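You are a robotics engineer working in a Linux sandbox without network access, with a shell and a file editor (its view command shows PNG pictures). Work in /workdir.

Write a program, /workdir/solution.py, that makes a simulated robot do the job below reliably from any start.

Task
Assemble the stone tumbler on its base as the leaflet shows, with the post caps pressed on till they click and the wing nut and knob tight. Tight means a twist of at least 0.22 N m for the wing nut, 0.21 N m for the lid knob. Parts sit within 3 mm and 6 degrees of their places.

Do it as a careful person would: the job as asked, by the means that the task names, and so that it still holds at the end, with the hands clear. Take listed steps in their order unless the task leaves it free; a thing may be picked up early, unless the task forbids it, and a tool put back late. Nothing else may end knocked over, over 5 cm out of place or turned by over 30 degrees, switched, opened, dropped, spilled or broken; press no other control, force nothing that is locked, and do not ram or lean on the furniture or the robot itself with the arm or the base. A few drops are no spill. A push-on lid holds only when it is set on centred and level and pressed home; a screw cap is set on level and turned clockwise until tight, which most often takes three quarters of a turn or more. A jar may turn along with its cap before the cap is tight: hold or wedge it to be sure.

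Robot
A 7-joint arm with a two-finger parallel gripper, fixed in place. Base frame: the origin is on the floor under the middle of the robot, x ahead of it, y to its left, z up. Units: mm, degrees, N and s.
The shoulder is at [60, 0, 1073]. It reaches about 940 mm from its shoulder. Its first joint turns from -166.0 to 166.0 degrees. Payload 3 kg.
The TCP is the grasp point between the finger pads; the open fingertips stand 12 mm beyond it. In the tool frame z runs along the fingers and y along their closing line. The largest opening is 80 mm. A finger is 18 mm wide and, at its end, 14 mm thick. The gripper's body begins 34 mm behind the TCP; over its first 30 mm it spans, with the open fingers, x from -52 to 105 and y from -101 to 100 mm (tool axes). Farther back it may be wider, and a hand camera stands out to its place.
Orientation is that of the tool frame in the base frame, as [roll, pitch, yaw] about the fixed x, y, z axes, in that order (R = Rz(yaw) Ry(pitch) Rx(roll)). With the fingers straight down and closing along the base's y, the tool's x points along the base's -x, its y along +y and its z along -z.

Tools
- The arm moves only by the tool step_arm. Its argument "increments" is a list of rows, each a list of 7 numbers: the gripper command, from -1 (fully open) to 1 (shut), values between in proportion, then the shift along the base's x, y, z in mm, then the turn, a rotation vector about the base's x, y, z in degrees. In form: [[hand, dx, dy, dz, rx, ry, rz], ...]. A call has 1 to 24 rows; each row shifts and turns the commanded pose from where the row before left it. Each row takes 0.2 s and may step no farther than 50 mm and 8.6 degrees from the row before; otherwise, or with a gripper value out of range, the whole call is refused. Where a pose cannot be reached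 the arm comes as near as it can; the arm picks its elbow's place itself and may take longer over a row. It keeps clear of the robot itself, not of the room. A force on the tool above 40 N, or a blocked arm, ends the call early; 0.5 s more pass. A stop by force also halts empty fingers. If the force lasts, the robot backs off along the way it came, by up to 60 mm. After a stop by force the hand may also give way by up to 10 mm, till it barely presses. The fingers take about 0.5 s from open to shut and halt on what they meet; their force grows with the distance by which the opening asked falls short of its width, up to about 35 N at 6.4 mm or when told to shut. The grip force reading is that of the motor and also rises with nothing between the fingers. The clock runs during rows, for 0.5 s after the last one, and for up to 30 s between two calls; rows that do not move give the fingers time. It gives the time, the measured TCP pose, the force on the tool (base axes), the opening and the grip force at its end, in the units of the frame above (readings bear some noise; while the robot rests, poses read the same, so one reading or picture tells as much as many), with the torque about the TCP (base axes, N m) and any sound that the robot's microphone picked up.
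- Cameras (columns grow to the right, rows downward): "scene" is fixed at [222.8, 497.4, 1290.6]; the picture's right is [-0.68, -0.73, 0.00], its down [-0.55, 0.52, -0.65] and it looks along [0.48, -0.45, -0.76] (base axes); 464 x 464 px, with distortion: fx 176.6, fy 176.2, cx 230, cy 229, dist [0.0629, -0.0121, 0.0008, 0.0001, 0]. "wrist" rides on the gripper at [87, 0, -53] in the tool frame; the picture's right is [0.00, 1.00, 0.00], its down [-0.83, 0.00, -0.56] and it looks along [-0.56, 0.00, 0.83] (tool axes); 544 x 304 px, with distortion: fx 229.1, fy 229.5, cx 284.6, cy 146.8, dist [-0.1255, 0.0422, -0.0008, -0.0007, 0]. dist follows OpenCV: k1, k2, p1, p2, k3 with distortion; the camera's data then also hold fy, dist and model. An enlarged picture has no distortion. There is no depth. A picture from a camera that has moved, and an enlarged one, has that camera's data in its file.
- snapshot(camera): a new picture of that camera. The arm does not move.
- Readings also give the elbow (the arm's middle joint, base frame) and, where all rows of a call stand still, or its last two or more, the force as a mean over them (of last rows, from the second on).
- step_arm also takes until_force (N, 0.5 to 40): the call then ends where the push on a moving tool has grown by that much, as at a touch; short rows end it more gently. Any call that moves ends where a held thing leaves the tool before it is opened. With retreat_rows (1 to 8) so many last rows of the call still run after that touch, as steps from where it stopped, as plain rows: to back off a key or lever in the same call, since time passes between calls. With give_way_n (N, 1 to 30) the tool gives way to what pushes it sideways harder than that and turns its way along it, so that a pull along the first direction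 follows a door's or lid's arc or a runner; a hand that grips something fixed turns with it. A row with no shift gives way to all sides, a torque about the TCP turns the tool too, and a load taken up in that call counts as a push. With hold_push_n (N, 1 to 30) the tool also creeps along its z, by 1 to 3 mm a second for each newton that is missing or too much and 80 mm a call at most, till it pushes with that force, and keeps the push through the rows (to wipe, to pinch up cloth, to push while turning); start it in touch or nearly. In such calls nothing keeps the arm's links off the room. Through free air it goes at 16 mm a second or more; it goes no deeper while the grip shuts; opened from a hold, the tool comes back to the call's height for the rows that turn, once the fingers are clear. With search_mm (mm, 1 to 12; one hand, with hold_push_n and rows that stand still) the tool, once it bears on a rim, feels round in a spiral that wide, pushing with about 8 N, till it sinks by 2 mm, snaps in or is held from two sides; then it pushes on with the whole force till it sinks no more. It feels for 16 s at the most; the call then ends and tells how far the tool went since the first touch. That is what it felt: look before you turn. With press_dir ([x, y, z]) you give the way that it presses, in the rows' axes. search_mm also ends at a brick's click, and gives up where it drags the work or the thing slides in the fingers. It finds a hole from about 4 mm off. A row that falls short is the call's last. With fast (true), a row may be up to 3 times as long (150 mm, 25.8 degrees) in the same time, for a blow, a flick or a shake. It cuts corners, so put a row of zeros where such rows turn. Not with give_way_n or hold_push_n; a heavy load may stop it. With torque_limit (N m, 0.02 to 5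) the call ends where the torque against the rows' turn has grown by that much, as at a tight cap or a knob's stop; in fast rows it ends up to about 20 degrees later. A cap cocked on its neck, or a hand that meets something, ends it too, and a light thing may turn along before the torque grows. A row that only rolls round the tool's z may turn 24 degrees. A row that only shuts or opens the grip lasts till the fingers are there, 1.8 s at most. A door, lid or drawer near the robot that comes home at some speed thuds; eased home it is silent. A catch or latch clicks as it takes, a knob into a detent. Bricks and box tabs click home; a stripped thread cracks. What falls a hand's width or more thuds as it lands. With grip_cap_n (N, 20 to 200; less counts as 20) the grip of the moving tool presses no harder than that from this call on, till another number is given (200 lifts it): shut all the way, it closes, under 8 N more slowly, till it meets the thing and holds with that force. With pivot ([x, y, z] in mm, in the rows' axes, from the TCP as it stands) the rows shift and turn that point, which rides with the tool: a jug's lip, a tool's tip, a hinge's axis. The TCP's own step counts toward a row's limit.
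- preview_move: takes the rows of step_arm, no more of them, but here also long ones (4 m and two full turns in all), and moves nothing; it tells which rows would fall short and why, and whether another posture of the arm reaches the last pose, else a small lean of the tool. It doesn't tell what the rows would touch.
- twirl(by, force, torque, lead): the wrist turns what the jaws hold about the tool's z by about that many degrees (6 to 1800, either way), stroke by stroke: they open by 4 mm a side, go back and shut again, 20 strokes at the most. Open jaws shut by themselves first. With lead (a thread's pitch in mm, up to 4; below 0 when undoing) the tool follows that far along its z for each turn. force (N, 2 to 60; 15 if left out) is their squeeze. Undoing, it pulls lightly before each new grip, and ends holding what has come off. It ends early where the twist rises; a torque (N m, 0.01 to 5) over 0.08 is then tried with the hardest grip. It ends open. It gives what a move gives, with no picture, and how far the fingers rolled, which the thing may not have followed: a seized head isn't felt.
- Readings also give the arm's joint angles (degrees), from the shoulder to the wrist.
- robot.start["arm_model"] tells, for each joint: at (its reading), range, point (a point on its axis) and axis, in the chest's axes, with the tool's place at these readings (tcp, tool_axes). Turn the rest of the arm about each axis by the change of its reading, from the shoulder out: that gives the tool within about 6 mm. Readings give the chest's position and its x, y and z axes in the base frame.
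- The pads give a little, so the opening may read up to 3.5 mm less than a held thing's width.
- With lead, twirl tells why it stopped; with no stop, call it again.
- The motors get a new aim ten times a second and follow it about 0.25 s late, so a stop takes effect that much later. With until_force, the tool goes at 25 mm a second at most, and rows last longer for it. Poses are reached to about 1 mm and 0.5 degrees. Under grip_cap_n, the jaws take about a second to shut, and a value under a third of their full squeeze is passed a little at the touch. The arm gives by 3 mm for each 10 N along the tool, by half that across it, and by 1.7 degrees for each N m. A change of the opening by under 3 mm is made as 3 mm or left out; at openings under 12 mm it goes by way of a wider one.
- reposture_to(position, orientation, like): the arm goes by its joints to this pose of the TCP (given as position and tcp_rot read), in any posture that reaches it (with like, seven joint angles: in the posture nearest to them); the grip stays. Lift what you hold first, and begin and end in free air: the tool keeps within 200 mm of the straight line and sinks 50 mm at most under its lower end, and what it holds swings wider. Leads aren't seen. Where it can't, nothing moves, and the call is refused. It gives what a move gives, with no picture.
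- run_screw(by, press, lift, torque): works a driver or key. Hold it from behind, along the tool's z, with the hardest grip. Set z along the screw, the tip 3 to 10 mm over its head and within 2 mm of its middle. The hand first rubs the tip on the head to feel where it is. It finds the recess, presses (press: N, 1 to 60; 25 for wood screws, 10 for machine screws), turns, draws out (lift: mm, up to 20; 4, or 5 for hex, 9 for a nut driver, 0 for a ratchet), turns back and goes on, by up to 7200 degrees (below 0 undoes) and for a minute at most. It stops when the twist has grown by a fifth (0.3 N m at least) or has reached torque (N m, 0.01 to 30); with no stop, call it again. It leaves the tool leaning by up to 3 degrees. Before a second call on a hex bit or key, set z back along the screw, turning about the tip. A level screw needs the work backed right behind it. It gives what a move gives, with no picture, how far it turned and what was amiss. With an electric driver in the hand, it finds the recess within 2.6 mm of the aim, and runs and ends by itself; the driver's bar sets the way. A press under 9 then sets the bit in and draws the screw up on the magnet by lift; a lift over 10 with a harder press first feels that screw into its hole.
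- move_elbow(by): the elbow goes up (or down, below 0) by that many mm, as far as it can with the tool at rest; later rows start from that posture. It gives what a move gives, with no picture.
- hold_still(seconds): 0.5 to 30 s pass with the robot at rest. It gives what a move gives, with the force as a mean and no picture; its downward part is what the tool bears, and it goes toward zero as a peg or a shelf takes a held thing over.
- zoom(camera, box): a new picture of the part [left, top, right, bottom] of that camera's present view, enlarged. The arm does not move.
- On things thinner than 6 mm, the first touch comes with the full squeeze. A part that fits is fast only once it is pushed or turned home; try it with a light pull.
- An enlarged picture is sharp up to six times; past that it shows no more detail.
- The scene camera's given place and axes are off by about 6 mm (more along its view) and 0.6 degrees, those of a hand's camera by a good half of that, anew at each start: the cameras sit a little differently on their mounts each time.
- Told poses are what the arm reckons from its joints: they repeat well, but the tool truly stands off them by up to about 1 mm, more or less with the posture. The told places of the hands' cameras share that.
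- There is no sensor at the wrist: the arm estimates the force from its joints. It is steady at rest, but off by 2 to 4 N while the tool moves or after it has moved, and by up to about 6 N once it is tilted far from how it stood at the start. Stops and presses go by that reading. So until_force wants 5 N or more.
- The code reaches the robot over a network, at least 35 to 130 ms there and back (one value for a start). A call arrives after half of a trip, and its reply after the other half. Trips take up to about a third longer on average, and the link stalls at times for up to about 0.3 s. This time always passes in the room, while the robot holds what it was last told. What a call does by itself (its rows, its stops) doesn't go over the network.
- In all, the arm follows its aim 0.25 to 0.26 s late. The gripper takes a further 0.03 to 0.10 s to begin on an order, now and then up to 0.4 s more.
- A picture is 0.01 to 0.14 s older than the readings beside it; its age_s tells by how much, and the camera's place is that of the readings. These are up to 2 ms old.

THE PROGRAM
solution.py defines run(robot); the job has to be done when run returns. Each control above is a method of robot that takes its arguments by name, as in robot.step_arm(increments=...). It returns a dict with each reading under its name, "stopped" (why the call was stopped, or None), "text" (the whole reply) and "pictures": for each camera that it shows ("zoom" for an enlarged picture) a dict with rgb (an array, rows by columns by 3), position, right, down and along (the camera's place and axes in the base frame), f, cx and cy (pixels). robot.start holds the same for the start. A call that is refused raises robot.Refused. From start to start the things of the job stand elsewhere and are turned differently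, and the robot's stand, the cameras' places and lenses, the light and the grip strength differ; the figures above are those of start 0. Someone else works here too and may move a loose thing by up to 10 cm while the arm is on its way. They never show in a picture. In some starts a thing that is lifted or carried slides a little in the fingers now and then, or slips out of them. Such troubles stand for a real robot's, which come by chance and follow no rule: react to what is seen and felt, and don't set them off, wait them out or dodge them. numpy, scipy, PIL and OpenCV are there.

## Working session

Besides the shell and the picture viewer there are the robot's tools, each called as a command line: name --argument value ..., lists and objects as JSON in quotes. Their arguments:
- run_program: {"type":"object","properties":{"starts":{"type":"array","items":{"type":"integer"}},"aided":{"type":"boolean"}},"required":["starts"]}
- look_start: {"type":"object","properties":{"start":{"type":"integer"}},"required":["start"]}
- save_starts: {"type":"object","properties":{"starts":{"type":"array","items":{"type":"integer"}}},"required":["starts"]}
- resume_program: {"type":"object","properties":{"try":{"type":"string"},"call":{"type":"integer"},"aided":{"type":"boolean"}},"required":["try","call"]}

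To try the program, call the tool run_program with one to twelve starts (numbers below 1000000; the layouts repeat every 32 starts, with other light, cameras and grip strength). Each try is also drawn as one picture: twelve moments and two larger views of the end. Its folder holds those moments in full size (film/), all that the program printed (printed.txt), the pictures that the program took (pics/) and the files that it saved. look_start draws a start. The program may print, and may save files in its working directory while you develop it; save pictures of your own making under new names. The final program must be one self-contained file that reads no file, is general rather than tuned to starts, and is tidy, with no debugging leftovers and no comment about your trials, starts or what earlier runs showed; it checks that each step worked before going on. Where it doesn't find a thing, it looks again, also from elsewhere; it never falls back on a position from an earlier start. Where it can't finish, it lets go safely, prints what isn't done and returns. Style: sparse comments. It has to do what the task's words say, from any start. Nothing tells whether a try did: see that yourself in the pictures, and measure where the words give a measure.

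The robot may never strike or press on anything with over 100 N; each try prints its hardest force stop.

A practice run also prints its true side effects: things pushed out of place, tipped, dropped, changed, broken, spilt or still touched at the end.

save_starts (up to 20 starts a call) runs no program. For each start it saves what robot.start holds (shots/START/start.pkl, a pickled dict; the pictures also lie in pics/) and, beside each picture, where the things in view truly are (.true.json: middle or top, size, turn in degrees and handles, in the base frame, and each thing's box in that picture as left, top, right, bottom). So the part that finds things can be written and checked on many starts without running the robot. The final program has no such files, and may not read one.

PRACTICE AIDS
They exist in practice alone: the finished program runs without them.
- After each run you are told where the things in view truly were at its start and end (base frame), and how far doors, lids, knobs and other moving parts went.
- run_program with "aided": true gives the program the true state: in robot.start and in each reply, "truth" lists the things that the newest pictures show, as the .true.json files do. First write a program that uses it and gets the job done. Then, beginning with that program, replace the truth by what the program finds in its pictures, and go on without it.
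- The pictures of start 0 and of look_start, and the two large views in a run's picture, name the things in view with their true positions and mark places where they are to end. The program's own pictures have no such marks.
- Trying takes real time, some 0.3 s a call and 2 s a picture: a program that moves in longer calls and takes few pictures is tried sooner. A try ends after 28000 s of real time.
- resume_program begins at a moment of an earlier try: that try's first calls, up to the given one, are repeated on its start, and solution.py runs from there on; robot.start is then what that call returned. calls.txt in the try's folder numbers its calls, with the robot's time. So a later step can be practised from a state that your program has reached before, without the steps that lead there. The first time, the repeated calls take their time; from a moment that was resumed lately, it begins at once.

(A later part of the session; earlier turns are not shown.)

```bash
cd /workdir; cat p6_job.py
```

```text
# ---------------------------------------------------------------- the job

STATIONS = [(90, v, 180) for v in (270, 90, -90, -270)] + [(-120, v, 0) for v in (-270, -90, 90, 250)]
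TABLE_MIDDLE, TABLE_REACH = frame(-15, 65), (235, 435)
ROD_TIP = Shape([Lathe([(0, 0), (2.8, 0), (2.8, 15), (2.95, 15), (2.95, 28.8), (1.95, 30), (0, 30)], at=(0, 0, -30))])
NUT_GRIP = hand_pose((-3, 0, 5.5), 0, -27) @ frame(z=-12)
NUT_SEAT, KNOB_SEAT = 149.0, 206.0
NUT_TORQUE, KNOB_TORQUE = 0.33, 0.35


class Load(NamedTuple):
    """A part in the fingers: its pose in the tool's frame, the opening that lets it go, and how it looked at first."""
    part: Part
    pose: np.ndarray
    opening: float
    seen: tuple = None


class Job:
    def __init__(self, robot):
        self.robot, self.arm = robot, Arm(robot)
        self.bench = self.load = None
        self.mirages = []

    # ------------------------------------------------------------ getting about

    def clearance(self, *tools):
        """The height from which the hand and its load pass over everything."""
        points = hand_points(80).T
        if self.load:
            points = np.vstack([points, apply(self.load.pose, self.load.part.shape.skin(6))])
        ceiling = self.bench.ceiling(self.load and self.load.part)
        return ceiling + 18 - min((points @ tool[2, :3]).min() for tool in tools)

    def hub(self):
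        az = azimuth(self.bench.base[:3, 3]) - 10
        return hand_pose(apply(frame(*SHOULDER[:2], 0, az), (500, 0, TABLE + 320)), az + 45)

    def travel(self, goal, opening=None):
        """Up, across above everything, and down."""
        arm = self.arm
        z = self.clearance(arm.pose, goal)
        up, over = (raised(pose, max(z - pose[2, 3], 0)) for pose in (arm.pose, goal))
        routes = [[up, over]]
        if apart(up, over) > 50:
            middle = arm.line(up, over, 10)
            middle = middle[len(middle) // 2]
            routes.append([up, frame(*(self.hub() - middle)[:2, 3]) @ middle, over])
        costs = [strain(np.array(sum((arm.line(a, b)[:-1] for a, b in zip(r, r[1:])), [up]))).clip(0, 30).mean() + len(r)
                 for r in routes]
        if opening:
            if up[2, 3] > arm.point[2]:
                arm.go(up, rest=0)
            arm.grip = 1 - opening / 40
        arm.go(*routes[np.argmin(costs)], goal)

    def straighten(self):
        """Brings a drifted elbow back over the shoulder."""
        elbow = apply(frame(yaw=-azimuth(self.arm.point)), self.arm.reply['elbow'] - SHOULDER)
        if abs(elbow[1]) > 110:
            hub = self.hub()
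            az = float(azimuth(hub[:3, 3]))
            self.travel(hub)
            log('straighten', elbow)  #DBG
            with suppress(self.robot.Refused):
                self.arm.use('reposture_to', position=hub[:3, 3].tolist(), orientation=[180, 0, float(wrap(az + 225))],
                             like=[az, 0, 0, 130, 0, 50, -45])

    # ------------------------------------------------------------ looking about

    def guess_base(self, picture):
        """Where the scene camera may be showing the base, the likeliest place first."""
        scene, guesses = View(picture), []
        for pose, score in likely_places('base', [scene], frame(450, 100, TABLE), (450, 700), 3):
            box = scene.box(apply(pose, np.vstack([circle(150, 0), circle(130, 100)])))
            view = View(self.robot.zoom(camera='scene', box=box)['pictures']['zoom'])
            pose, match = best_match(SHAPES['base'], around(pose, 45, 3, span(9, 3)), [view], step=3)
            log('guess', untwist(pose), score, match)  #DBG
            guesses.append((match, pose))
        return [pose for match, pose in sorted(guesses, key=lambda guess: -guess[0]) if match > 0.27]

    def swing(self, az, tilt=0.0):
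        """Turns about the shoulder with the hand drawn in."""
        arm = self.arm
        reach = min(np.linalg.norm(arm.point[:2] - SHOULDER[:2]), 400)
        start, yaw = azimuth(arm.point), yaw_of(arm.pose)
        arm.go(*[hand_pose(apply(frame(*SHOULDER[:2], 0, start + s * (az - start)), (reach, 0, TABLE + 310)),
                           yaw + s * wrap(az - yaw), s * tilt) for s in np.linspace(0, 1, 6)], rest=4)

    def find_base(self):
        arm, shape = self.arm, SHAPES['base']
        guesses = self.guess_base(self.robot.start['pictures']['scene'])
        for az in (0, -30, 15, None):
            for pose in guesses:
                toward = azimuth(pose[:3, 3])
                self.swing(toward)
                arm.go(hand_pose(pose[:3, 3] + (0, 0, 280), toward, 15), rest=4)
                view = arm.snapshot()
                pose, match = best_match(shape, around(pose, 45, 3, span(9, 3)), [view], step=3)
                log('wrist', untwist(pose), match)  #DBG
                if match > 0.2:
                    pose = Fit(shape, pose, [view], (5, 5, 0, 0, 0, 3), reach=3).pose
                    return frame(*pose[:3, 3], toward - 22 + wrap(heading(pose[:2, 0]) - toward + 22, 90))
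            if az is not None:
                self.swing(az)
                guesses = self.guess_base(self.robot.snapshot(camera='scene')['pictures']['scene'])
                guesses += [pose for pose, _ in likely_places('base', [arm.snapshot()], frame(*SHOULDER[:2], TABLE, az)
                                                              @ frame(600), (250, 350), 1)]
        raise Trouble('the base is nowhere to be seen')

    def measure_base(self):
        """Finds the base, and with it how the hand camera really sits."""
        arm, base, views = self.arm, self.find_base(), []
        for yaw, z, tilt in ((0, 280, 15), (-90, 175, 0), (0, 175, 0), (90, 175, 0), (180, 175, 0), (180, 280, 15)):
            arm.go(hand_pose(base[:3, 3] + (0, 0, z), azimuth(base[:3, 3]) + yaw, tilt), rest=4)
            views.append(arm.zoom(apply(base, square(85, 0) + square(85, 50) + square(60, 108))))
        fingers = []
        for gap in (30, 55):
            arm.open_to(gap)
            fingers.append(arm.zoom(apply(arm.pose, list(product((-12, 12), (-gap / 2 - 20, gap / 2 + 20), (-10, 14))))))
        arm.open_to(80)
        mount, offset, base = calibrate(views, base, fingers)
        arm.adjust(mount, offset)
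        self.bench = Bench(base)

    def survey(self, shift):
        """Pictures of the table round the base, from above."""
        arm, base, views = self.arm, self.bench.base, []
        for u, v, turn in STATIONS:
            spot = apply(base, (u + shift[0], v + shift[1], 0))
            tool = hand_pose((0, 0, 0), azimuth(spot) + turn + np.clip(wrap(heading(base[:2, 0]) - azimuth(spot)), -60, 15), 25)
            camera = arm.camera(tool)
            tool[:3, 3] = spot - 330 * camera[:3, 2] - camera[:3, 3]
            out = tool[:2, 3] - SHOULDER[:2]
            tool[:2, 3] = SHOULDER[:2] + unit(out) * np.clip(np.linalg.norm(out), 340, 790 if turn else 680)
            tool[2, 3] = max(tool[2, 3], self.clearance(tool))
            self.travel(tool, 80)
            views.append(arm.snapshot())
        return views

    def take_stock(self, shift=0):
        """Finds the parts that are still to be fitted."""
        bench, views = self.bench, []
        wanted = Counter(seat.kind for step in bench.steps for seat in step)
        blockers = bench.solids(bench.fitted)
        known, bench.loose = bench.loose, bench.loose + [Part('platform', bench.base)] * ('platform' in wanted)
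        for k in (shift, shift + 1):
            self.straighten()
            views += self.survey(apply(frame(yaw=140 * k), (35 * bool(k), 0, 0)))
            sightings, found = [], []
            for kind, count in wanted.items():
                places = [pose for pose, _ in likely_places(kind, views, bench.base @ TABLE_MIDDLE, TABLE_REACH, count + 6)]
                for pose in places + [old.pose for old in known if old.kind == kind]:
                    pose, score, colour = identify(kind, pose, views, blockers)
                    doubts = sum(kind == other and apart(pose, place) < 6 for other, place in self.mirages)
                    sightings.append((score * colour ** 0.5 * 0.7 ** doubts, Part(kind, pose)))
            for rating, part in sorted(sightings, key=lambda sighting: -sighting[0]):
                if (rating > 0.27 and sum(other.kind == part.kind for other in found) < wanted[part.kind]
                        and np.abs((inv(bench.base) @ part.pose)[:2, 3]).max() > 76
                        and all(apart(part.pose, other.pose) > 0.65 * (part.size + other.size) for other in found)):
                    found.append(part)
                    log('found', part.kind, untwist(part.pose)[[0, 1, 5]], rating)  #DBG
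            if len(found) == sum(wanted.values()):
                break
        bench.loose = [next((old for old in known if old.kind == part.kind and apart(old.pose, part.pose) < 3), part)
                       for part in found]
        for old in known:
            if old.seat and sum(part.kind == old.kind for part in found) < wanted[old.kind] and self.seen_seated(old, 0.15):
                bench.note(old)

    # ------------------------------------------------------------ taking a part

    def sideways(self, tool):
        """The yaw a quarter turn from the tool's, on the side with room in the last joint."""
        yaw = unwound(yaw_of(tool), tool[:3, 3])
        return yaw - np.copysign(90, yaw - azimuth(tool[:3, 3]) - np.mean(YAW_RANGE))

    def sight_loose(self, part, reach):
        view, blockers = self.arm.zoom(part.bounds(part.pose, 8 + reach)), self.bench.solids(self.bench.parts(part))
        pose = identify(part.kind, part.pose, [view], blockers, reach, 1.0)[0]
        pose, score, colour = identify(part.kind, pose, [view], blockers, 1.0, 0.5)
        fit = Fit(part.shape, pose, [view], (2, 2, 0, 0, 0, 3 * bool(LOOKS[part.kind].period)), blockers=blockers, reach=0.8)
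        log('  sight', part.kind, untwist(inv(part.pose) @ fit.pose)[[0, 1, 5]], score, colour, fit.quality)  #DBG
        keep('table', part.kind, fit.pose, view, blockers)  #DBG
        return fit.pose, view, score

    def approach(self, grasp):
        """Brings the hand over the part, measuring it from two sides on the way."""
        part = grasp.part
        hover = raised(part.pose @ grasp.tool, 45 + 0.6 * part.size)
        aside = frame(*part.pose[:3, 3], self.sideways(hover) - yaw_of(hover)) @ frame(*-part.pose[:3, 3]) @ hover
        aside = min(aside, hand_pose(hover[:3, 3], yaw_of(aside)), key=lambda tool: strain(raised(tool, 150)[None])[0])
        aside[2, 3] = max(hover[2, 3], self.clearance(aside, hover))
        self.travel(aside, grasp.hold.opening)
        first = self.sight_loose(part, 6)
        if first[2] > 0.3:
            part.pose = first[0]
        self.travel(raised(part.pose @ grasp.tool, 45 + 0.6 * part.size))
        pose, view, score = self.sight_loose(part, 4)
        if score < 0.3:
            self.mirages.append((part.kind, part.pose))
            raise Trouble(f'the {part.kind} is not where it was seen')
        part.pose = crossing([first[0], pose], [first[1], view]) if first[2] > 0.3 and apart(first[0], pose) < 4 else pose
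        log('  crossing', untwist(inv(frame(yaw=yaw_of(hover))) @ frame(*(part.pose - pose)[:3, 3]))[:2])  #DBG

    def sight_load(self):
        """Where the held part seems to be in the tool's frame, and how well that fits."""
        part, held = self.load.part, self.load.pose
        view = self.arm.zoom(part.bounds(self.arm.pose @ held, 8))
        pivot, big = frame(*view.tool[:3, 3], yaw_of(view.tool)), part.size > 40
        poses = [pivot @ twist((0, 0, z), (0, swing, 0)) @ inv(pivot) @ view.tool @ held
                 for z in span(8, 0.5) for swing in span(8 * big, 0.5)]
        pose, score = best_match(part.shape, poses, [view], step=0.7)
        freedom = (0.5, 0.5, 2, 1.5, 2, 2) if big else (0, 0.3, 2, 0, 0, 0)
        fit = Fit(part.shape, pose, [view], freedom, about=pivot, reach=1.0 if big else 0.5)
        log('  held', untwist(inv(pivot) @ fit.pose @ inv(view.tool @ held) @ pivot), score, fit.quality)  #DBG
        keep('held', part.kind, view.tool @ held, view, [])  #DBG
        return inv(view.tool) @ fit.pose, score

    def take(self, grasp):
        arm, part, hold = self.arm, grasp.part, grasp.hold
        self.approach(grasp)
        tool = part.pose @ grasp.tool
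        arm.go(raised(tool, 28), rest=0)
        if not (arm.move(tool, step=4, until_force=7) or arm.move(tool, step=2, until_force=7)):
            part.barred.append(tool)
            raise Trouble(f'something is in the way of the fingers at the {part.kind}')
        arm.settle(tool, 0.5)
        held = inv(arm.pose) @ part.pose
        held[1, 3] = inv(grasp.tool)[1, 3]
        arm.open_to(0)
        log('  gap', arm.gap, arm.force)  #DBG
        if arm.stopped or not max(hold.width - (10 if part.kind == 'cushion' else 3.5), 2.5) < arm.gap < hold.width + 2.2:
            if arm.gap > 2.5:
                self.mirages += [(other.kind, other.pose) for other in self.bench.loose
                                 if {part.kind, other.kind} <= {'spacer', 'washer'} or other is part]
            arm.open_to(hold.opening)
            part.barred.append(tool)
            raise Trouble(f'the fingers did not close on the {part.kind}')
        self.load = Load(part, held, hold.opening)
        self.load = self.load._replace(seen=self.sight_load())

    # ------------------------------------------------------------ setting it down

    def lower(self, z, force, slow=()):
        """Goes straight down to z, slowly near the `slow` heights; returns the height that it got to."""
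        arm, heights = self.arm, [self.arm.aim[2, 3]]
        while heights[-1] > z:
            heights.append(max(heights[-1] - (1.5 if any(abs(heights[-1] - h) < 8 for h in slow) else 4), z))
        calm = arm.force  #DBG
        arm.follow([raised(arm.aim, h - heights[0]) for h in heights[1:]], 2, until_force=force)
        if arm.gap < 2.5:
            raise Trouble(f'the {self.load.part.kind} slipped out of the fingers')
        if arm.stopped: log('  touch', arm.point[2] - z, arm.force - calm)  #DBG
        return arm.point[2]

    def insert(self, tool, entry, lift):
        """Lowers the load over a post or the rod, to its seat or to `lift` above that."""
        arm, seat = self.arm, tool[2, 3]
        slack = {'knob': 2.5, 'lid': 4}.get(self.load.part.kind, 7) if entry else 7
        arm.go(raised(tool, entry + 3), step=8)
        arm.settle(raised(tool, entry + 3), 0.3 if entry else 1.0)
        for force in (8, 12, 0, 12):
            if force:
                z = self.lower(seat + (lift or -3), force, (seat + entry - 2, seat + lift))
            elif entry and not lift:
                arm.follow([], 3, hold_push_n=10, search_mm=4, press_dir=[0, 0, -1])
                log('  search', arm.reply.get('the tool went since the first touch'))  #DBG
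                arm.aim, z = arm.pose, arm.point[2]
            if z < seat + lift + slack:
                return
        raise Trouble(f'the {self.load.part.kind} does not go onto its place')

    def carry(self, seat):
        """Brings the load over its seat; returns its pose there and how far above that it can be let go."""
        arm, bench = self.arm, self.bench
        part, held, opening, _ = self.load
        turns = TURNS[fitting_turns(seat)]
        cost, lifts = bench.rate_seat(seat, turns @ inv(held), opening, bench.parts(part))
        i = np.argmin(cost + np.abs(wrap(yaw_of(bench.target(seat) @ turns @ inv(held)) - yaw_of(arm.pose))) / 400)
        if np.isinf(cost[i]):
            raise Trouble(f'there is no room to set the {part.kind} down')
        target = bench.target(seat) @ turns[i]
        self.travel(raised(target @ inv(held), max(seat.guide - seat.z, 0) + 22))
        return target, lifts[i]

    def put(self, seat):
        arm, bench, (part, _, opening, _) = self.arm, self.bench, self.load
        target, lift = self.carry(seat)
        seen, score = self.sight_load()
        held = seen @ inv(self.load.seen[0]) @ self.load.pose
        slid = np.linalg.norm((held - self.load.pose)[:3, 3])
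        log('  slid', slid)  #DBG
        if slid > (1.5 if part.size > 40 else 0.6):
            self.load = self.load._replace(pose=held, seen=(seen, score))
            if seat.guide and part.size < 40 and slid > 2.5:
                raise Trouble(f'the {part.kind} slid in the fingers')
            target, lift = self.carry(seat)
        part.pose, part.seat = target, seat if seat.guide else None
        if part.kind == 'cap':
            arm.heard = ''
        self.insert(target @ inv(self.load.pose), max(seat.guide - seat.z, 0), lift)
        log('  put', seat, 'lift', lift, 'at', untwist(inv(target) @ arm.pose @ self.load.pose), arm.force)  #DBG
        if part.seat and part.kind == 'cap':
            part.fast = self.press_home()
        if part.seat and part.kind == 'knob':
            self.twirl(part)
        arm.open_to(opening)
        self.load, part.barred = None, []
        part.moves += 1
        if part.seat:
            if not self.seen_seated(part, 0.3):
                raise Trouble(f'the {part.kind} is not on its place')
            bench.note(part)

    def seen_seated(self, part, needed):
        """Whether the part sits on its seat; it gets a second look, from the side, if the first leaves doubt."""
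        arm, bench, seat = self.arm, self.bench, part.seat
        tool = hand_pose(apply(part.pose, (0, 0, max(seat.guide - seat.z, part.height) + 28)), yaw_of(arm.pose))
        if seat not in STEPS[0]:
            tool[2, 3] = max(self.clearance(tool), bench.base[2, 3] + ROD_TIP_HEIGHT + 30)
        points = apply(part.pose, np.vstack([circle(min(part.size, 70) + 8, z) for z in (-3, min(part.height, 45) + 8)]))
        poses = around(part.pose, 2, 1, span(30 * (part.kind == 'nut'), 6), span(2, 1))
        for yaw in (yaw_of(tool), self.sideways(tool)):
            self.travel(hand_pose(tool[:3, 3], yaw))
            view, blockers = arm.zoom(points), bench.solids(bench.parts(part))
            pose, score = best_match(part.shape, poses, [view], blockers)
            log('  seated', untwist(inv(part.pose) @ pose)[[0, 1, 2, 5]], score)  #DBG
            keep('seat', part.kind, pose, view, blockers)  #DBG
            if score > needed:
                return True
        return False

    def measure_rod(self):
        arm, bench = self.arm, self.bench
        blockers = bench.solids([part for part in bench.fitted if part.kind != 'platform'])
        tip = bench.rod @ frame(z=ROD_TIP_HEIGHT)
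        tool = hand_pose(apply(tip, (0, 0, 30)), yaw_of(arm.pose))
        poses, views = [], []
        for yaw in (yaw_of(tool), self.sideways(tool)):
            self.travel(hand_pose(tool[:3, 3], yaw), 30)
            view = arm.zoom(apply(tip, circle(7, 4).tolist() + circle(7, -24).tolist()))
            pose, score = best_match(ROD_TIP, around(tip, 3.6, 0.3), [view], blockers, 0.3)
            fit = Fit(ROD_TIP, pose, [view], (1, 1, 0, 0, 0, 0), blockers=blockers, reach=0.4)
            log('  rod', apply(inv(bench.base), fit.pose[:3, 3])[:2], score, fit.quality)  #DBG
            keep('rod', 'rod', fit.pose, view, blockers)  #DBG
            if score > 0.2:
                poses, views = poses + [fit.pose], views + [view]
        if poses:
            bench.rod = frame(*(crossing(poses, views) - bench.base)[:2, 3]) @ bench.base
            log('  rod at', apply(inv(bench.base), bench.rod[:3, 3])[:2])  #DBG

    # ------------------------------------------------------------ making fast

    def press_home(self):
        """Presses down, harder and harder, till a cap clicks."""
        arm = self.arm
        calm = arm.force[2]
        while 'snap' not in arm.heard and arm.force[2] - calm < 28 and arm.aim[2, 3] > arm.point[2] - 22:
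            if not arm.follow([raised(arm.aim, -2)], 1):
                break
            log('  press', arm.point[2], arm.force, arm.heard)  #DBG
        arm.move(raised(arm.aim, arm.point[2] - arm.aim[2, 3]), step=3, rest=0)
        return 'snap' in arm.heard

    def press_cap(self, cap):
        """Presses a cap home with the shut fingertips."""
        arm, home = self.arm, apply(cap.pose, (0, 0, cap.height + 12))
        tools = np.array([hand_pose(home, yaw) for yaw in YAWS])
        tool = tools[(self.bench.terrain(cap.pose, self.bench.parts(cap)).rate(raised(tools, 1), 0)[0]).argmin()]
        self.travel(raised(tool, 12), 0.1)
        arm.heard = ''
        arm.move(raised(tool, -1), step=1.5, until_force=7)
        cap.fast = self.press_home() or arm.point[2] < home[2] + 0.8
        if not cap.fast:
            raise Trouble('a cap does not click')

    def sight_nut(self, nut):
        blockers = self.bench.solids(self.bench.parts(nut))
        view = self.arm.zoom(nut.bounds(nut.pose, 8))
        matches = [best_match(nut.shape, [nut.pose @ frame(0, y, z, turn + yaw) for y in span(1, 1) for z in span(2, 1)
                                          for yaw in span(30, 3)], [view], blockers) for turn in (0, -60, 60)]
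        pose, score = max(matches, key=lambda match: match[1])
        log('  nut', pose[2, 3] - self.bench.base[2, 3], heading(pose[:2, 0]), *[m[1] for m in matches])  #DBG
        keep('nut', 'nut', pose, view, blockers)  #DBG
        if score < 0.2:
            raise Trouble('the wing nut cannot be made out on the rod')
        nut.pose = frame(*nut.pose[:2, 3], pose[2, 3], heading(pose[:2, 0]))

    def tighten_nut(self, nut):
        """Grips the nut between its wings, with the hand leaning past the rod, and turns it half a turn at a time.

        The hand gives way sideways, since a push on the rod would lever the caps off.
        """
        arm, bench = self.arm, self.bench
        self.measure_rod()
        nut.pose = frame(*(bench.rod - nut.pose)[:2, 3]) @ nut.pose
        centre = apply(bench.rod, (0, 0, NUT_SEAT))
        end, twists = azimuth(centre) - 95, [0.0] * 3

        def wrench(yaw, dz=0.0):
            return frame(*centre + (0, 0, dz), yaw) @ NUT_GRIP

        def orbit(stop, dz=0.0):
            start = unwound(yaw_of(arm.aim), centre)
            return [wrench(yaw, dz) for yaw in np.linspace(start, stop, int(abs(stop - start) / 8.4) + 2)[1:]]

        for stroke in range(26):
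            yaw = end + 40 + (heading(nut.pose[:2, 0]) - end - 40) % 180
            if not stroke:
                self.travel(wrench(yaw, 25), 28)
            elif not arm.follow(orbit(yaw, 25), 2):
                raise Trouble('the hand cannot get round the rod')
            self.sight_nut(nut)
            miss = wrap(heading(nut.pose[:2, 0]) - yaw, 180)
            if abs(miss) > 25:
                continue
            yaw += miss - 8
            arm.go(wrench(yaw, 20), rest=0)
            if not (arm.move(wrench(yaw), step=4, until_force=8) or arm.move(wrench(yaw), step=2, until_force=8)):
                raise Trouble('something is in the way of the fingers at the wing nut')
            calm = arm.force
            arm.open_to(0)
            if not 14 < arm.gap < 23:
                arm.open_to(28)
                raise Trouble('the fingers did not close on the wing nut')
            for _ in range(30):
                if yaw < end + 5 or np.mean(twists[-3:]) > NUT_TORQUE:
                    break
                centre[:2] += 0.06 * (arm.force - calm)[:2]
                goal = max(yaw - (10 if max(twists[-3:]) > 0.15 else 25), end)
                if arm.follow(orbit(goal), 2, until_force=9):
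                    twists.append(arm.reply['moment'][2] + np.cross(arm.point - centre, arm.force - calm)[2] / 1000)
                yaw = unwound(yaw_of(arm.aim), centre)
                log('    turn', yaw, twists[-1], arm.force - calm, arm.gap, (centre - bench.rod[:3, 3])[:2], bool(arm.stopped))  #DBG
            arm.open_to(28)
            yaw += 12
            arm.go(wrench(yaw), wrench(yaw, 25), rest=0)
            nut.pose = frame(*nut.pose[:3, 3], yaw + 6)
            if np.mean(twists[-3:]) > NUT_TORQUE:
                if nut.pose[2, 3] > centre[2] + 3:
                    raise Trouble('the wing nut binds above its seat')
                nut.fast = True
                return
        raise Trouble('the wing nut does not get tight')

    def twirl(self, knob):
        arm = self.arm
        for _ in range(4):
            arm.use('twirl', by=1800, force=15, torque=KNOB_TORQUE, lead=1)
            log('  twirl', arm.reply['fingers rolled'], arm.point, arm.force)  #DBG
            if 'torque asked' in str(arm.stopped):
                knob.fast = True
                knob.pose[2, 3] = self.bench.base[2, 3] + KNOB_SEAT
                return

    def tighten_knob(self, knob):
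        """Takes hold of the knob anew and turns it on."""
        tool = hand_pose(apply(knob.pose, (0, 0, 14)), azimuth(knob.pose[:3, 3]) + 45)
        self.travel(tool, 45)
        self.arm.settle(tool, 0.3)
        self.twirl(knob)
        self.arm.open_to(45)
        if not knob.fast:
            raise Trouble('the knob does not get tight')

    # ------------------------------------------------------------ the whole

    def let_go(self):
        """Frees the hand after a setback; what it still holds goes back onto the table."""
        arm = self.arm
        if self.load and arm.gap > 2.5:
            for seat in list(self.bench.free_spots(self.load.part))[:4]:
                with suppress(Trouble):
                    if self.load and arm.gap > 2.5:
                        self.put(seat)
        if self.load:
            arm.open_to(self.load.opening)
            self.load = None
        arm.move(raised(arm.pose, max(self.clearance(arm.pose) - arm.point[2], 0)))

    def undone(self):
        steps, fitted = (self.bench.steps, self.bench.fitted) if self.bench else (STEPS, [])
        return ([f'make the {part.kind} fast' for part in fitted if not part.fast] +
                [f'fit the {seat.kind}' for step in steps for seat in step])

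    def advance(self):
        """Does the next thing that is due."""
        self.straighten()
        for part in self.bench.fitted:
            if not part.fast:
                return {'cap': self.press_cap, 'nut': self.tighten_nut, 'knob': self.tighten_knob}[part.kind](part)
        grasp = self.bench.next_grasp()
        log('GRASP', grasp.part.kind, grasp.cost, 'tilt', lean_of(grasp.tool @ DOWN), grasp.seat, self.arm.reply['t'])  #DBG
        if grasp.seat.guide > POST_TOP and grasp.part.kind != 'cushion':
            self.measure_rod()
        self.take(grasp)
        self.put(grasp.seat)

    def assemble(self):
        for setbacks in range(12):
            try:
                if not self.bench:
                    self.measure_base()
                if self.bench.steps:
                    self.take_stock(setbacks)
                while self.undone():
                    self.advance()
                return
            except (Trouble, self.robot.Refused) as trouble:
                print(f'Setback: {trouble}.')
                if self.bench:
                    self.let_go()


def run(robot):
    job = Job(robot)
    job.assemble()
    if job.bench:
        with suppress(Trouble):
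            job.travel(job.hub())
    undone = job.undone() + ['press a cap on again'] * ('pop' in job.arm.heard)
    print(f'Not done: {"; ".join(undone)}.' if undone else 'The tumbler is assembled.')
```

```bash
cd /workdir; cat p3_arm.py; cat p5_plan.py
```

```text
# ---------------------------------------------------------------- the arm

YAW_RANGE = (-108.0, 198.0)
STRIDE = 45.0


def unwound(yaw, point):
    """The yaw, counted so that the last joint stays within its travel at that point."""
    middle = azimuth(point) + np.mean(YAW_RANGE)
    return middle + wrap(yaw - middle)


def raised(pose, dz):
    return frame(z=dz) @ pose


class Arm:
    """`pose` and `aim` are those of the fingers, which stand `offset` off the told TCP."""

    def __init__(self, robot):
        self.robot, self.grip, self.heard = robot, -1.0, ''
        self.mount = self.offset = np.eye(4)
        self.read(robot.start)
        self.aim = self.pose
        self.lens = robot.start['pictures']['wrist']
        self.bracket = inv(self.pose) @ View(self.lens).told

    def read(self, reply):
        self.reply = reply
        turn = Rotation.from_euler('xyz', reply['tcp_rot'], degrees=True)
        self.pose = twist(reply['position'], turn.as_rotvec(degrees=True)) @ self.offset
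        self.gap = reply['finger_gap']
        self.force = np.array(reply.get('mean force', reply['ft_force']))
        self.heard += str(reply.get('heard', ''))
        self.stopped = reply['stopped'] or next((key for key in reply if key.startswith('out of reach')), None)

    def adjust(self, mount, offset):
        self.mount, self.offset = mount, offset
        self.pose, self.aim, self.bracket = self.pose @ offset, self.aim @ offset, inv(offset) @ self.bracket

    @property
    def point(self):
        return self.pose[:3, 3]

    def follow(self, poses, rest=1, **options):
        """Commands these poses, one after the other. False if the arm stopped on the way."""
        rows = []
        for pose in poses:
            shift, turn = ((pose - self.aim) @ inv(self.offset))[:3, 3], untwist(pose @ inv(self.aim))[3:]
            n = int(max(np.linalg.norm(shift) / 49.5, np.linalg.norm(turn) / 8.5)) + 1
            rows += [[self.grip, *(shift / n).tolist(), *(turn / n).tolist()]] * n
            self.aim = pose
        rows += [[self.grip] + [0.0] * 6] * rest
        for first in range(0, len(rows), 24):
            self.read(self.robot.step_arm(increments=rows[first:first + 24], **options))
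            if self.stopped:
                self.aim = self.pose
                return False
        return True

    def line(self, start, goal, step=STRIDE, turn_step=8.2):
        """Poses along a straight line, the yaw going the way that the last joint allows."""
        yaws = [unwound(yaw_of(p), p[:3, 3]) for p in (start, goal)]
        leans = [untwist(frame(yaw=-y) @ p @ DOWN)[3:] for y, p in zip(yaws, (start, goal))]
        turn = abs(yaws[1] - yaws[0]) + np.linalg.norm(leans[1] - leans[0])
        n = int(np.ceil(max(np.linalg.norm(goal[:3, 3] - start[:3, 3]) / step, turn / turn_step, 0.01)))
        shares = np.arange(1, n + 1) / n
        if n > 2 and step > 10:
            shares = np.r_[0.4 / n, shares[:-1], 1 - 0.4 / n, 1]
        return [frame(*((1 - s) * start[:3, 3] + s * goal[:3, 3]), (1 - s) * yaws[0] + s * yaws[1])
                @ twist(turn=(1 - s) * leans[0] + s * leans[1]) @ DOWN for s in shares]

    def move(self, *goals, step=STRIDE, rest=2, **options):
        poses = []
        for goal in goals:
            poses += self.line(poses[-1] if poses else self.aim, goal, step)
        return self.follow(poses, rest, **options)

    def go(self, *goals, **options):
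        if not self.move(*goals, **options):
            raise Trouble(f'the arm stopped on its way: {self.stopped}')

    def use(self, control, **options):
        """Calls a control that moves the arm by itself."""
        self.read(getattr(self.robot, control)(**options))
        self.aim = self.pose

    def settle(self, goal, tolerance):
        """Takes out what friction leaves between the tool and the goal."""
        for _ in range(3):
            error = goal[:3, 3] - self.point
            turn = untwist(goal @ inv(self.pose))[3:]
            if np.linalg.norm(error[:2]) < tolerance and abs(error[2]) < 2 * tolerance and np.abs(turn).max() < 1.5 * tolerance:
                break
            aim = twist(turn=0.6 * turn) @ self.aim
            aim[:3, 3] = self.aim[:3, 3] + 0.8 * error
            if not self.move(aim, rest=1):
                break

    def open_to(self, gap):
        self.grip = float(np.clip(1 - gap / 40, -1, 1))
        self.follow([], 3)

    def camera(self, tool=None):
        return (self.pose if tool is None else tool) @ self.bracket @ self.mount

    def view(self, picture):
        view = View(picture, self.mount)
        view.tool, view.gap = view.told @ inv(self.bracket), self.gap
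        view.hidden_by = [(finger_shape(round(self.gap)), view.tool)]
        return view

    def snapshot(self):
        return self.view(self.robot.snapshot(camera='wrist')['pictures']['wrist'])

    def zoom(self, points):
        """An enlarged picture that holds these points."""
        view = View(self.lens)
        view.pose = self.camera()
        return self.view(self.robot.zoom(camera='wrist', box=view.box(points))['pictures']['zoom'])


# ---------------------------------------------------------------- room for the hand

CABLE = np.array([(75, -40, 25), (128, -68, 6), (172, -237, 6), (292, -267, 6)], float)
FIXTURES = Shape([box((-13, 13), (-98, 98), (0, 9)),
                  *(Hull([p + d for p in pair for d in square(3, 0) + square(3, -6)]) for pair in zip(CABLE, CABLE[1:])),
                  Hull([(u, v, z) for v in (-130, 480) for u, z in ((195, 0), (195, 4), (380, 215), (384, 215))])])
SHELF_POST = Shape([box((-450, -408), (220, 262), (100, 600))])
HAND = Shape([Hull([(sx * x, sy * y, z) for sx in (1, -1) for sy in (1, -1) for x, y, z in
                    ((18, 102, -34.3), (21, 102, -60), (18, 102, -98), (33, 36, -88), (33, 36, -104))]),
              Lathe([(0, 0), (45, 0), (45, 70), (0, 70)], at=(0, 0, -175)),
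              box((-53, -18), (-17, 17), (-87, -45)),
              Hull([(92 + x, y, -64 + z) for x, z in ((0, 18), (18, 0), (0, -18), (-18, 0)) for y in (-16, 16)]),
              Hull([(x, y, z + dz) for x, z in ((30, -95), (85, -72)) for y in (-12, 12) for dz in (-7, 7)])])
MARGINS = (2, 4, 7, 12)
CRAMP = np.array([np.inf, 7.0, 2.5, 0.7, 0.0])
LINK_RADIUS = 55.0


def wrist_centres(tools):
    """Where the last joint sits and where the two before it cross."""
    z = tools[:, :3, 2]
    last = tools[:, :3, 3] - 207 * z
    back = SHOULDER + (0, 0, 150) - last
    return last, last + 88 * unit(back - z * (back * z).sum(1, keepdims=True))


def strain(tools):
    """A cost that grows toward the limits of the arm's reach and of its last joint."""
    stretch = np.linalg.norm(wrist_centres(tools)[1] - SHOULDER, axis=1)
    roll = np.abs(wrap(yaw_of(tools) - azimuth(tools[:, :3, 3]) - np.mean(YAW_RANGE)))
    cost = (np.maximum(stretch - 660, 0) / 28) ** 2 + (np.maximum(310 - stretch, 0) / 45) ** 2 + (roll / 170) ** 4
    return np.where((stretch < 712) & (stretch > 215) & (roll < np.ptp(YAW_RANGE) / 2), cost, np.inf)


@cache
def hand_points(gap):
    """The underside of the hand; the body's points lie 3 mm outside it."""
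    body, fingers = HAND.skin(6), finger_shape(gap).skin(5)
    body, fingers = (p[~shape.contains(p + (0, 0, 4))] for p, shape in ((body, HAND), (fingers, finger_shape(gap))))
    points = np.vstack([body + (0, 0, 3), fingers])
    return np.float32(points[np.unique(np.round(points / 2.5), axis=0, return_index=True)[1]].T)


class Terrain:
    """The heights of these (shape, pose) pairs, as a hand that comes straight down meets them."""

    def __init__(self, things, near):
        self.corner, self.size = np.r_[np.round(near[:2, 3]) - 250.5, 0], 500
        points = np.vstack([apply(pose, shape.skin(2.5)) for shape, pose in things])
        heights = np.full(self.size ** 2, TABLE - 2, np.float32)
        np.maximum.at(heights, self.cells(*(points - self.corner).T[:2]), np.float32(points[:, 2]))
        self.maps = [cv2.dilate(heights.reshape(self.size, -1),
                                cv2.getStructuringElement(cv2.MORPH_ELLIPSE, (2 * m + 1,) * 2)).ravel() for m in MARGINS]
        self.tall = KDTree(points[points[:, 2] > TABLE + 45][::7], 32, balanced_tree=False)

    def cells(self, x, y):
        return x.clip(0, self.size - 1).astype(np.int32) * self.size + y.clip(0, self.size - 1).astype(np.int32)

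    def shortfalls(self, tools, gap):
        """How far each pose would have to rise to keep each of the margins."""
        x, y, z = (np.float32(tools[:, i, :3]) @ hand_points(round(gap)) + np.float32(tools[:, i, 3:] - self.corner[i])
                   for i in range(3))
        cells = self.cells(x, y)
        return np.array([(heights.take(cells) - z).max(1) for heights in self.maps]).T

    def link_cost(self, tools):
        last, wrist = wrist_centres(tools)
        side, forearm = unit(np.cross(tools[:, :3, 2], wrist - last)), unit(SHOULDER + (0, 0, 100) - wrist)
        centres = np.array([(last + wrist) / 2, *(wrist + s * side + f * forearm for s in (-35, 35) for f in (0, 60)),
                            *(wrist + f * forearm for f in range(120, 400, 50))])
        room = self.tall.query(centres, distance_upper_bound=LINK_RADIUS + 25)[0].min(0) - LINK_RADIUS
        return np.where(room > 0, (np.maximum(25 - room, 0) / 12) ** 2, np.inf)

    def rate(self, tools, gap, slack=0.0):
        """Costs, infinite for poses that are out of reach or would touch, and by how much each has to be raised."""
        cost, lift = np.maximum(strain(tools), strain(raised(tools, 120))) + self.link_cost(tools), np.zeros(len(tools))
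        possible = np.isfinite(cost)
        if possible.any():
            short = self.shortfalls(tools[possible], gap)
            lift[possible] = np.clip(short[:, 2], 0, slack)
            cost[possible] += CRAMP[(short <= lift[possible, None]).sum(1)]
        return cost + lift / 40, lift


# ---------------------------------------------------------------- the parts, and ways to hold them

ROD_TIP_HEIGHT = 84.3 + ROD_TOP


class Seat(NamedTuple):
    """Where a part goes. Heights count from the table: its underside, and the top of what it goes onto."""
    kind: str
    z: float
    guide: float = ROD_TIP_HEIGHT
    at: tuple = (0, 0)
    slide: float = 0.0


STEPS = [[Seat('spring', 50, POST_TOP, at) for at in POSTS] + [Seat('coupling', 50, SHAFT_TOP)],
         [Seat('platform', 84.3, POST_TOP)],
         [Seat('cap', 89, POST_TOP, at) for at in POSTS],
         [Seat('cushion', 88.6, slide=90)], [Seat('bowl', 98.8)],
         [Seat('spacer', 139, slide=40)], [Seat('nut', 154.5, slide=24)],
         [Seat('lid', 168)], [Seat('washer', 196)], [Seat('knob', 210)]]


class Hold(NamedTuple):
    """The pads meet the part at `level`, `depth` beyond the TCP; the fingertips stay above `floor`."""
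    width: float
    level: float
    depth: float = 8.0
    cost: float = 0.0
    yaws: tuple = tuple(range(0, 360, 10))
    floor: float = 0.0
    aside: float = 0.0
    best_tilt: float = 0.0
    tilt_cost: float = 1.0

    @property
    def opening(self):
        return max(self.width + 9, 20)

    @cache
    def ways(self):
        """The tool's poses in the part's frame (tilts by yaws) and the tilts' costs."""
        tools, costs = [], []
        for tilt, side in product(TILTS, {self.aside, -self.aside}):
            tool = hand_pose((0, side, self.level), 0, tilt) @ frame(z=-self.depth)
            lowest = apply(tool, [(9, 0, 12), (-9, 0, 12)])[:, 2].min()
            tools.append(TURNS @ raised(tool, max(self.floor + 2 - lowest, 0)))
            costs.append(self.cost + self.tilt_cost * ((tilt - self.best_tilt) / 16) ** 2)
        return np.array(tools), np.array(costs)


TILTS = (-30, -20, -12, -6, 0, 6, 12, 18, 25, 32, 40)
YAWS = np.arange(0, 360, 10)
TURNS = np.array([frame(yaw=yaw) for yaw in YAWS])
FLATS = (0, 90, 180, 270)
BESIDE_WINGS = tuple((side + d) % 360 for side in (0, 180) for d in range(-30, 31, 10))
HOLDS = {
    'spring': [Hold(18, 25, 3, tilt_cost=0.5), Hold(18, 32, 3, 1.5, tilt_cost=0.5)],
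    'coupling': [Hold(27.7, 25, 3, 0, FLATS, tilt_cost=0.5), Hold(27.7, 31, 5, 1.5, FLATS, tilt_cost=0.5)],
    'platform': [Hold(5.6, 102, 3, tilt_cost=0.5)],
    'cap': [Hold(17.5, 11, 5), Hold(17.5, 16, 5, 1.5), Hold(17.5, 17, 8, 5)],
    'cushion': [Hold(54, 5), Hold(54, 9, cost=4)],
    'bowl': [Hold(4, 64, 3, aside=71.6, best_tilt=30, tilt_cost=0.2)],
    'spacer': [Hold(27.5, 5), Hold(27.5, 9, cost=4)],
    'nut': [Hold(19, 6, yaws=BESIDE_WINGS), Hold(19, 11, 8, 4, BESIDE_WINGS), Hold(43, 10, 5, 6, (90, 270))],
    'lid': [Hold(35.6, 16, floor=10), Hold(35.6, 24, cost=3)],
    'washer': [Hold(23.5, 5), Hold(23.5, 9, cost=4)],
    'knob': [Hold(30.8, 6), Hold(30.8, 12, cost=4)],
}
AWKWARD = 7.0


def fitting_turns(seat):
    """Indices of the yaws at which the part goes onto its seat."""
    return np.flatnonzero(YAWS % (90 if seat.guide and LOOKS[seat.kind].period == 90 else 10) == 0)


class Part:
    def __init__(self, kind, pose):
        self.kind, self.pose, self.shape = kind, pose, SHAPES[kind]
        self.size, self.height = np.hypot(*self.shape.skin(6)[:, :2].T).max(), self.shape.skin(6)[:, 2].max()
        self.barred, self.moves, self.seat = [], 0, None
        self.fast = kind not in ('cap', 'nut', 'knob')

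    def bounds(self, pose, margin):
        return apply(pose, np.vstack([circle(self.size + margin, z) for z in (-margin / 2, self.height + margin / 2)]))


class Grasp(NamedTuple):
    cost: float
    part: Part = None
    hold: Hold = None
    tool: np.ndarray = None
    seat: Seat = None


def cheapest(grasps):
    return min(grasps, key=lambda grasp: grasp.cost, default=Grasp(np.inf))


class Bench:
    """What stands where, and what the hand can do there."""

    def __init__(self, base):
        self.base = self.rod = base
        self.loose, self.fitted = [], []
        self.steps = [list(step) for step in STEPS]

    def target(self, seat):
        return (self.base if seat.guide <= POST_TOP else self.rod) @ frame(*seat.at, seat.z)

    def parts(self, *without):
        return [part for part in self.fitted + self.loose if part not in without]

    def solids(self, parts):
        return [(SHAPES['base'], self.base)] + [(part.shape, part.pose) for part in parts]

    def terrain(self, near, parts):
        return Terrain(self.solids(parts) + [(FIXTURES, self.base), (SHELF_POST, self.base)], near)

    def ceiling(self, *without):
        return max(apply(pose, shape.skin(6))[:, 2].max() for shape, pose in self.solids(self.parts(*without)))

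    def rate_seat(self, seat, tools, gap, parts):
        """Costs and lifts for letting go at the seat, with the tool at these poses in the seat's frame."""
        tools = self.target(seat) @ tools
        cost, lift = self.terrain(self.target(seat), parts).rate(tools, gap, seat.slide)
        return cost + strain(raised(tools, seat.guide - seat.z + 20)), lift

    def grasp(self, part, parts, seats=()):
        """The cheapest way to take the part from among `parts`, such that it can go to one of the seats."""
        best, terrain = Grasp(np.inf, part), self.terrain(part.pose, parts)
        for hold in HOLDS[part.kind]:
            tools, own = hold.ways()
            allowed, useful = np.isin(YAWS, hold.yaws), own < best.cost
            if not useful.any():
                continue
            tools, cost = tools[useful], np.full((useful.sum(), len(YAWS)), np.inf)
            takes = (part.pose @ tools[:, allowed]).reshape(-1, 4, 4)
            taking = terrain.rate(takes, hold.opening)[0]
            for tool in part.barred:
                taking += 6 * (np.abs(takes[:, :3, :3] - tool[:3, :3]).max((1, 2)) < 0.4)
            cost[:, allowed] = own[useful, None] + taking.reshape(len(tools), -1)
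            for seat in seats or [None]:
                useful = cost.min(1) < best.cost
                if seat and seat.guide and seat.kind == 'knob':
                    useful &= tools[:, 0, 2, 2] < -0.999
                if not useful.any():
                    break
                total = cost[useful]
                if seat:
                    placing = self.rate_seat(seat, tools[useful].reshape(-1, 4, 4), hold.opening, parts)[0]
                    total = total + np.min([np.roll(placing.reshape(total.shape), k, 1) for k in fitting_turns(seat)], 0)
                tool = tools[useful].reshape(-1, 4, 4)[total.argmin()]
                best = cheapest([best, Grasp(total.min(), part, hold, tool, seat)])
        return best

    def foreseen(self, part):
        """The cost of fitting this part as the last of its step."""
        seats = [seat for step in self.steps for seat in step]
        step = next(step for step in self.steps if part.kind in [seat.kind for seat in step])
        own = next(seat for seat in step if seat.kind == part.kind)
        done = [seat for seat in seats[:seats.index(step[-1]) + 1] if seat != own]
        waiting = [p for p in self.loose if p is not part and p.kind not in [seat.kind for seat in done]]
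        return self.grasp(part, self.fitted + [Part(s.kind, self.target(s)) for s in done] + waiting, [own]).cost

    def next_grasp(self):
        """What to take next: a part for its seat, or one that has to go to a free spot on the table first."""
        step = self.steps[0]
        due = [part for part in self.loose if part.kind in [seat.kind for seat in step]]
        if not due:
            raise Trouble(f'the {step[0].kind} is nowhere to be seen')
        if step[0].kind in ('platform', 'bowl'):
            for part in self.loose:
                if part not in due and apart(part.pose, self.base) < 260 and (later := self.foreseen(part)) > AWKWARD:
                    clearing = self.clearing(part)
                    if clearing.cost < later - 2:
                        return clearing
        options = []
        for part in due:
            now = self.grasp(part, self.parts(part), [seat for seat in step if seat.kind == part.kind])
            later = self.foreseen(part) if len(due) > 1 and now.cost > 1 else now.cost
            if min(now.cost, later) > 2 * AWKWARD and (clearing := self.clearing(part)).cost < min(now.cost, later) - 4:
                return clearing
            options.append((now.cost - 0.9 * min(later, 30), now))
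        best = min(options, key=lambda option: option[0])[1]
        best = best if np.isfinite(best.cost) else self.clearing(best.part)
        if np.isinf(best.cost):
            raise Trouble(f'there is no room to grip the {step[0].kind}')
        return best

    def clearing(self, part):
        """A grasp that moves the part itself or the neighbour that is in its way."""
        options = [self.removal(part)]
        for other in self.loose:
            if options[0].cost > AWKWARD and other is not part and apart(other.pose, part.pose) < 130 + other.size:
                if self.grasp(part, self.parts(part, other)).cost < options[0].cost - 4:
                    options.append(self.removal(other, part))
        return cheapest(options)

    def removal(self, part, blocked=None):
        """A grasp that takes the part to a free spot; the cost includes that of then taking `blocked`."""
        if part.moves >= 3 or np.isinf(self.grasp(part, self.parts(part)).cost):
            return Grasp(np.inf)
        options = []
        for seat in self.free_spots(part, blocked):
            grasp = self.grasp(part, self.parts(part), [seat])
            if blocked and np.isfinite(grasp.cost):
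                freed = self.grasp(blocked, self.parts(part, blocked) + [Part(part.kind, self.target(seat))])
                grasp = grasp._replace(cost=grasp.cost + freed.cost + 2)
            options.append(grasp)
            if sum(np.isfinite(option.cost) for option in options) > 2 or grasp.cost < 4:
                break
        return cheapest(options)

    def free_spots(self, part, blocked=None):
        """Places on the table that are well clear of everything, the best first."""
        u, v = np.meshgrid(np.arange(-220 + part.size, 170, 10), np.arange(-335 + part.size, 330 + part.size, 10))
        spots = np.stack([u.ravel(), v.ravel()], 1)
        things = self.solids(self.parts(part)) + [(FIXTURES, self.base)]
        points = np.vstack([apply(inv(self.base) @ pose, shape.skin(6)) for shape, pose in things])
        room, tall = (KDTree(p[:, :2]).query(spots)[0] - part.size for p in (points, points[points[:, 2] > 45]))
        reach = np.linalg.norm(spots - apply(inv(self.base), SHOULDER)[:2], axis=1)
        merit = np.minimum(room, 45) + 0.3 * np.minimum(tall, 120) - 0.3 * np.maximum(np.abs(reach - 560) - 130, 0)
        if blocked:
            merit += 0.5 * np.minimum(np.linalg.norm(spots - (inv(self.base) @ blocked.pose)[:2, 3], axis=1) - part.size, 120)
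        merit[room < 10] = -np.inf
        for _ in range(10):
            if np.isfinite(merit.max()):
                spot = spots[merit.argmax()]
                merit[np.linalg.norm(spots - spot, axis=1) < 35] = -np.inf
                yield Seat(part.kind, 0, 0, tuple(spot))

    def note(self, part):
        """The part is now on its seat."""
        self.loose = [other for other in self.loose if other is not part]
        self.fitted.append(part)
        self.steps[0].remove(part.seat)
        self.steps = [step for step in self.steps if step]
```

run_program --starts '[13]' --aided true

```text
start 13: the program ran to its end; ended at 1241 s after 622 calls; force stops 0; side effects: none; picture: runs/036_start13/film.png
truly, at the start (base frame, mm): drive coupling middle [456.0, 270.0, 746.0], turned 99.0 degrees; coil spring middle [504.0, 306.0, 747.0], turned -168.0 degrees; coil spring middle [456.0, 334.0, 747.0], turned -7.0 degrees; coil spring middle [549.0, 399.0, 747.0], turned 73.0 degrees; coil spring middle [626.0, -17.0, 747.0], turned 89.0 degrees; bowl platform middle [745.0, 11.0, 794.0], turned -46.0 degrees; bowl cushion middle [594.0, 78.0, 735.0], turned 101.0 degrees; tumbler bowl middle [729.0, 512.0, 767.0], turned 87.0 degrees; steel spacer middle [568.0, -92.0, 735.0], turned 56.0 degrees; bowl lid middle [531.0, 579.0, 744.0], turned -33.0 degrees; nylon washer middle [495.0, -14.0, 735.0], turned 96.0 degrees; post cap middle [533.0, 228.0, 740.0], turned -122.0 degrees; post cap middle [451.0, -29.0, 740.0], turned 125.0 degrees; post cap middle [462.0, 102.0, 740.0], turned 110.0 degrees; post cap middle [511.0, 136.0, 740.0], turned -8.0 degrees; wing nut middle [547.0, 288.0, 739.0], turned -89.0 degrees
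truly, at the end (base frame, mm): coil spring middle [699.0, 226.0, 797.0], turned -178.0 degrees; coil spring middle [598.0, 225.0, 797.0], turned 72.0 degrees; bowl platform middle [648.0, 275.0, 878.0], turned 0.0 degrees; bowl cushion middle [648.0, 275.0, 824.0], turned 101.0 degrees; tumbler bowl middle [729.0, 512.0, 767.0], turned 87.0 degrees; steel spacer middle [568.0, -92.0, 735.0], turned 56.0 degrees; bowl lid middle [531.0, 579.0, 744.0], turned -33.0 degrees; nylon washer middle [495.0, -14.0, 735.0], turned 96.0 degrees; post cap middle [598.0, 225.0, 829.0], turned -122.0 degrees; post cap middle [698.0, 225.0, 829.0], turned 85.0 degrees; post cap middle [698.0, 325.0, 829.0], turned 125.0 degrees; post cap middle [598.0, 325.0, 829.0], turned 12.0 degrees; wing nut middle [450.0, 420.0, 739.0], turned -60.0 degrees; lid knob middle [507.0, 46.0, 739.0], turned 77.0 degrees
Setback: the arm stopped on its way: out of reach, approached as far as the arm can.
Setback: the arm stopped on its way: out of reach, approached as far as the arm can.
Setback: the arm stopped on its way: out of reach, approached as far as the arm can.
Setback: the arm stopped on its way: out of reach, approached as far as the arm can.
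Setback: the arm stopped on its way: out of reach, approached as far as the arm can.
Setback: the arm stopped on its way: out of reach, approached as far as the arm can.
Setback: the arm stopped on its way: out of reach, approached as far as the arm can.
Setback: the arm stopped on its way: out of reach, approached as far as the arm can.
Setback: the arm stopped on its way: out of reach, approached as far as the arm can.
Setback: the arm stopped on its way: out of reach, approached as far as the arm can.
Setback: the arm stopped on its way: out of reach, approached as far as the arm can.
Setback: the arm stopped on its way: out of reach, approached as far as the arm can.
Not done: fit the bowl; fit the spacer; fit the nut; fit the lid; fit the washer; fit the knob.
```

run_program --starts '[0]' --aided true

```text
start 0: the program ran to its end; ended at 1618 s after 734 calls; force stops 0; side effects: none; picture: runs/037_start0/film.png
truly, at the start (base frame, mm): drive coupling middle [406.0, 40.0, 746.0], turned -154.0 degrees; coil spring middle [524.0, 30.0, 747.0], turned 138.0 degrees; coil spring middle [461.0, 331.0, 747.0], turned 34.0 degrees; coil spring middle [580.0, 379.0, 747.0], turned -102.0 degrees; coil spring middle [413.0, 138.0, 747.0], turned -177.0 degrees; bowl platform middle [648.0, -36.0, 794.0], turned 118.0 degrees; bowl cushion middle [483.0, -38.0, 735.0], turned -90.0 degrees; tumbler bowl middle [634.0, 498.0, 767.0], turned 92.0 degrees; steel spacer middle [539.0, 96.0, 735.0], turned 68.0 degrees; bowl lid middle [447.0, 454.0, 744.0], turned -94.0 degrees; nylon washer middle [483.0, 192.0, 735.0], turned 141.0 degrees; post cap middle [703.0, 317.0, 740.0], turned -6.0 degrees; post cap middle [468.0, 64.0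, 740.0], turned -159.0 degrees; post cap middle [452.0, 104.0, 740.0], turned 83.0 degrees; post cap middle [380.0, -7.0, 740.0], turned 79.0 degrees; wing nut middle [655.0, 92.0, 739.0], turned -16.0 degrees
truly, at the end (base frame, mm): coil spring middle [648.0, 175.0, 797.0], turned 29.0 degrees; coil spring middle [548.0, 175.0, 797.0], turned -102.0 degrees; bowl platform middle [597.0, 224.0, 878.0], turned 180.0 degrees; bowl cushion middle [483.0, -38.0, 735.0], turned -90.0 degrees; tumbler bowl middle [634.0, 498.0, 767.0], turned 92.0 degrees; steel spacer middle [539.0, 96.0, 735.0], turned 68.0 degrees; bowl lid middle [447.0, 454.0, 744.0], turned -94.0 degrees; nylon washer middle [483.0, 192.0, 735.0], turned 141.0 degrees; post cap middle [648.0, 175.0, 829.0], turned -59.0 degrees; post cap middle [393.0, -115.0, 740.0], turned 95.0 degrees; post cap middle [648.0, 275.0, 829.0], turned 83.0 degrees; post cap middle [548.0, 275.0, 829.0], turned 150.0 degrees; wing nut middle [655.0, 92.0, 739.0], turned -16.0 degrees; lid knob middle [504.0, -116.0, 739.0], turned -39.0 degrees
Setback: the arm stopped on its way: stopped in row 4: the held thing left the tool; the commanded pose is now the measured one.
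Setback: the arm stopped on its way: stopped in row 13: the held thing left the tool; the commanded pose is now the measured one.
Setback: the cap is nowhere to be seen.
Setback: the cap is nowhere to be seen.
Setback: the cap is nowhere to be seen.
Setback: there is no room to grip the cap.
Setback: the cap is nowhere to be seen.
Setback: the cap is nowhere to be seen.
Setback: the cap is nowhere to be seen.
Setback: the cap is nowhere to be seen.
Setback: the cap is nowhere to be seen.
Setback: the cap is nowhere to be seen.
Not done: fit the cap; fit the cushion; fit the bowl; fit the spacer; fit the nut; fit the lid; fit the washer; fit the knob.
```

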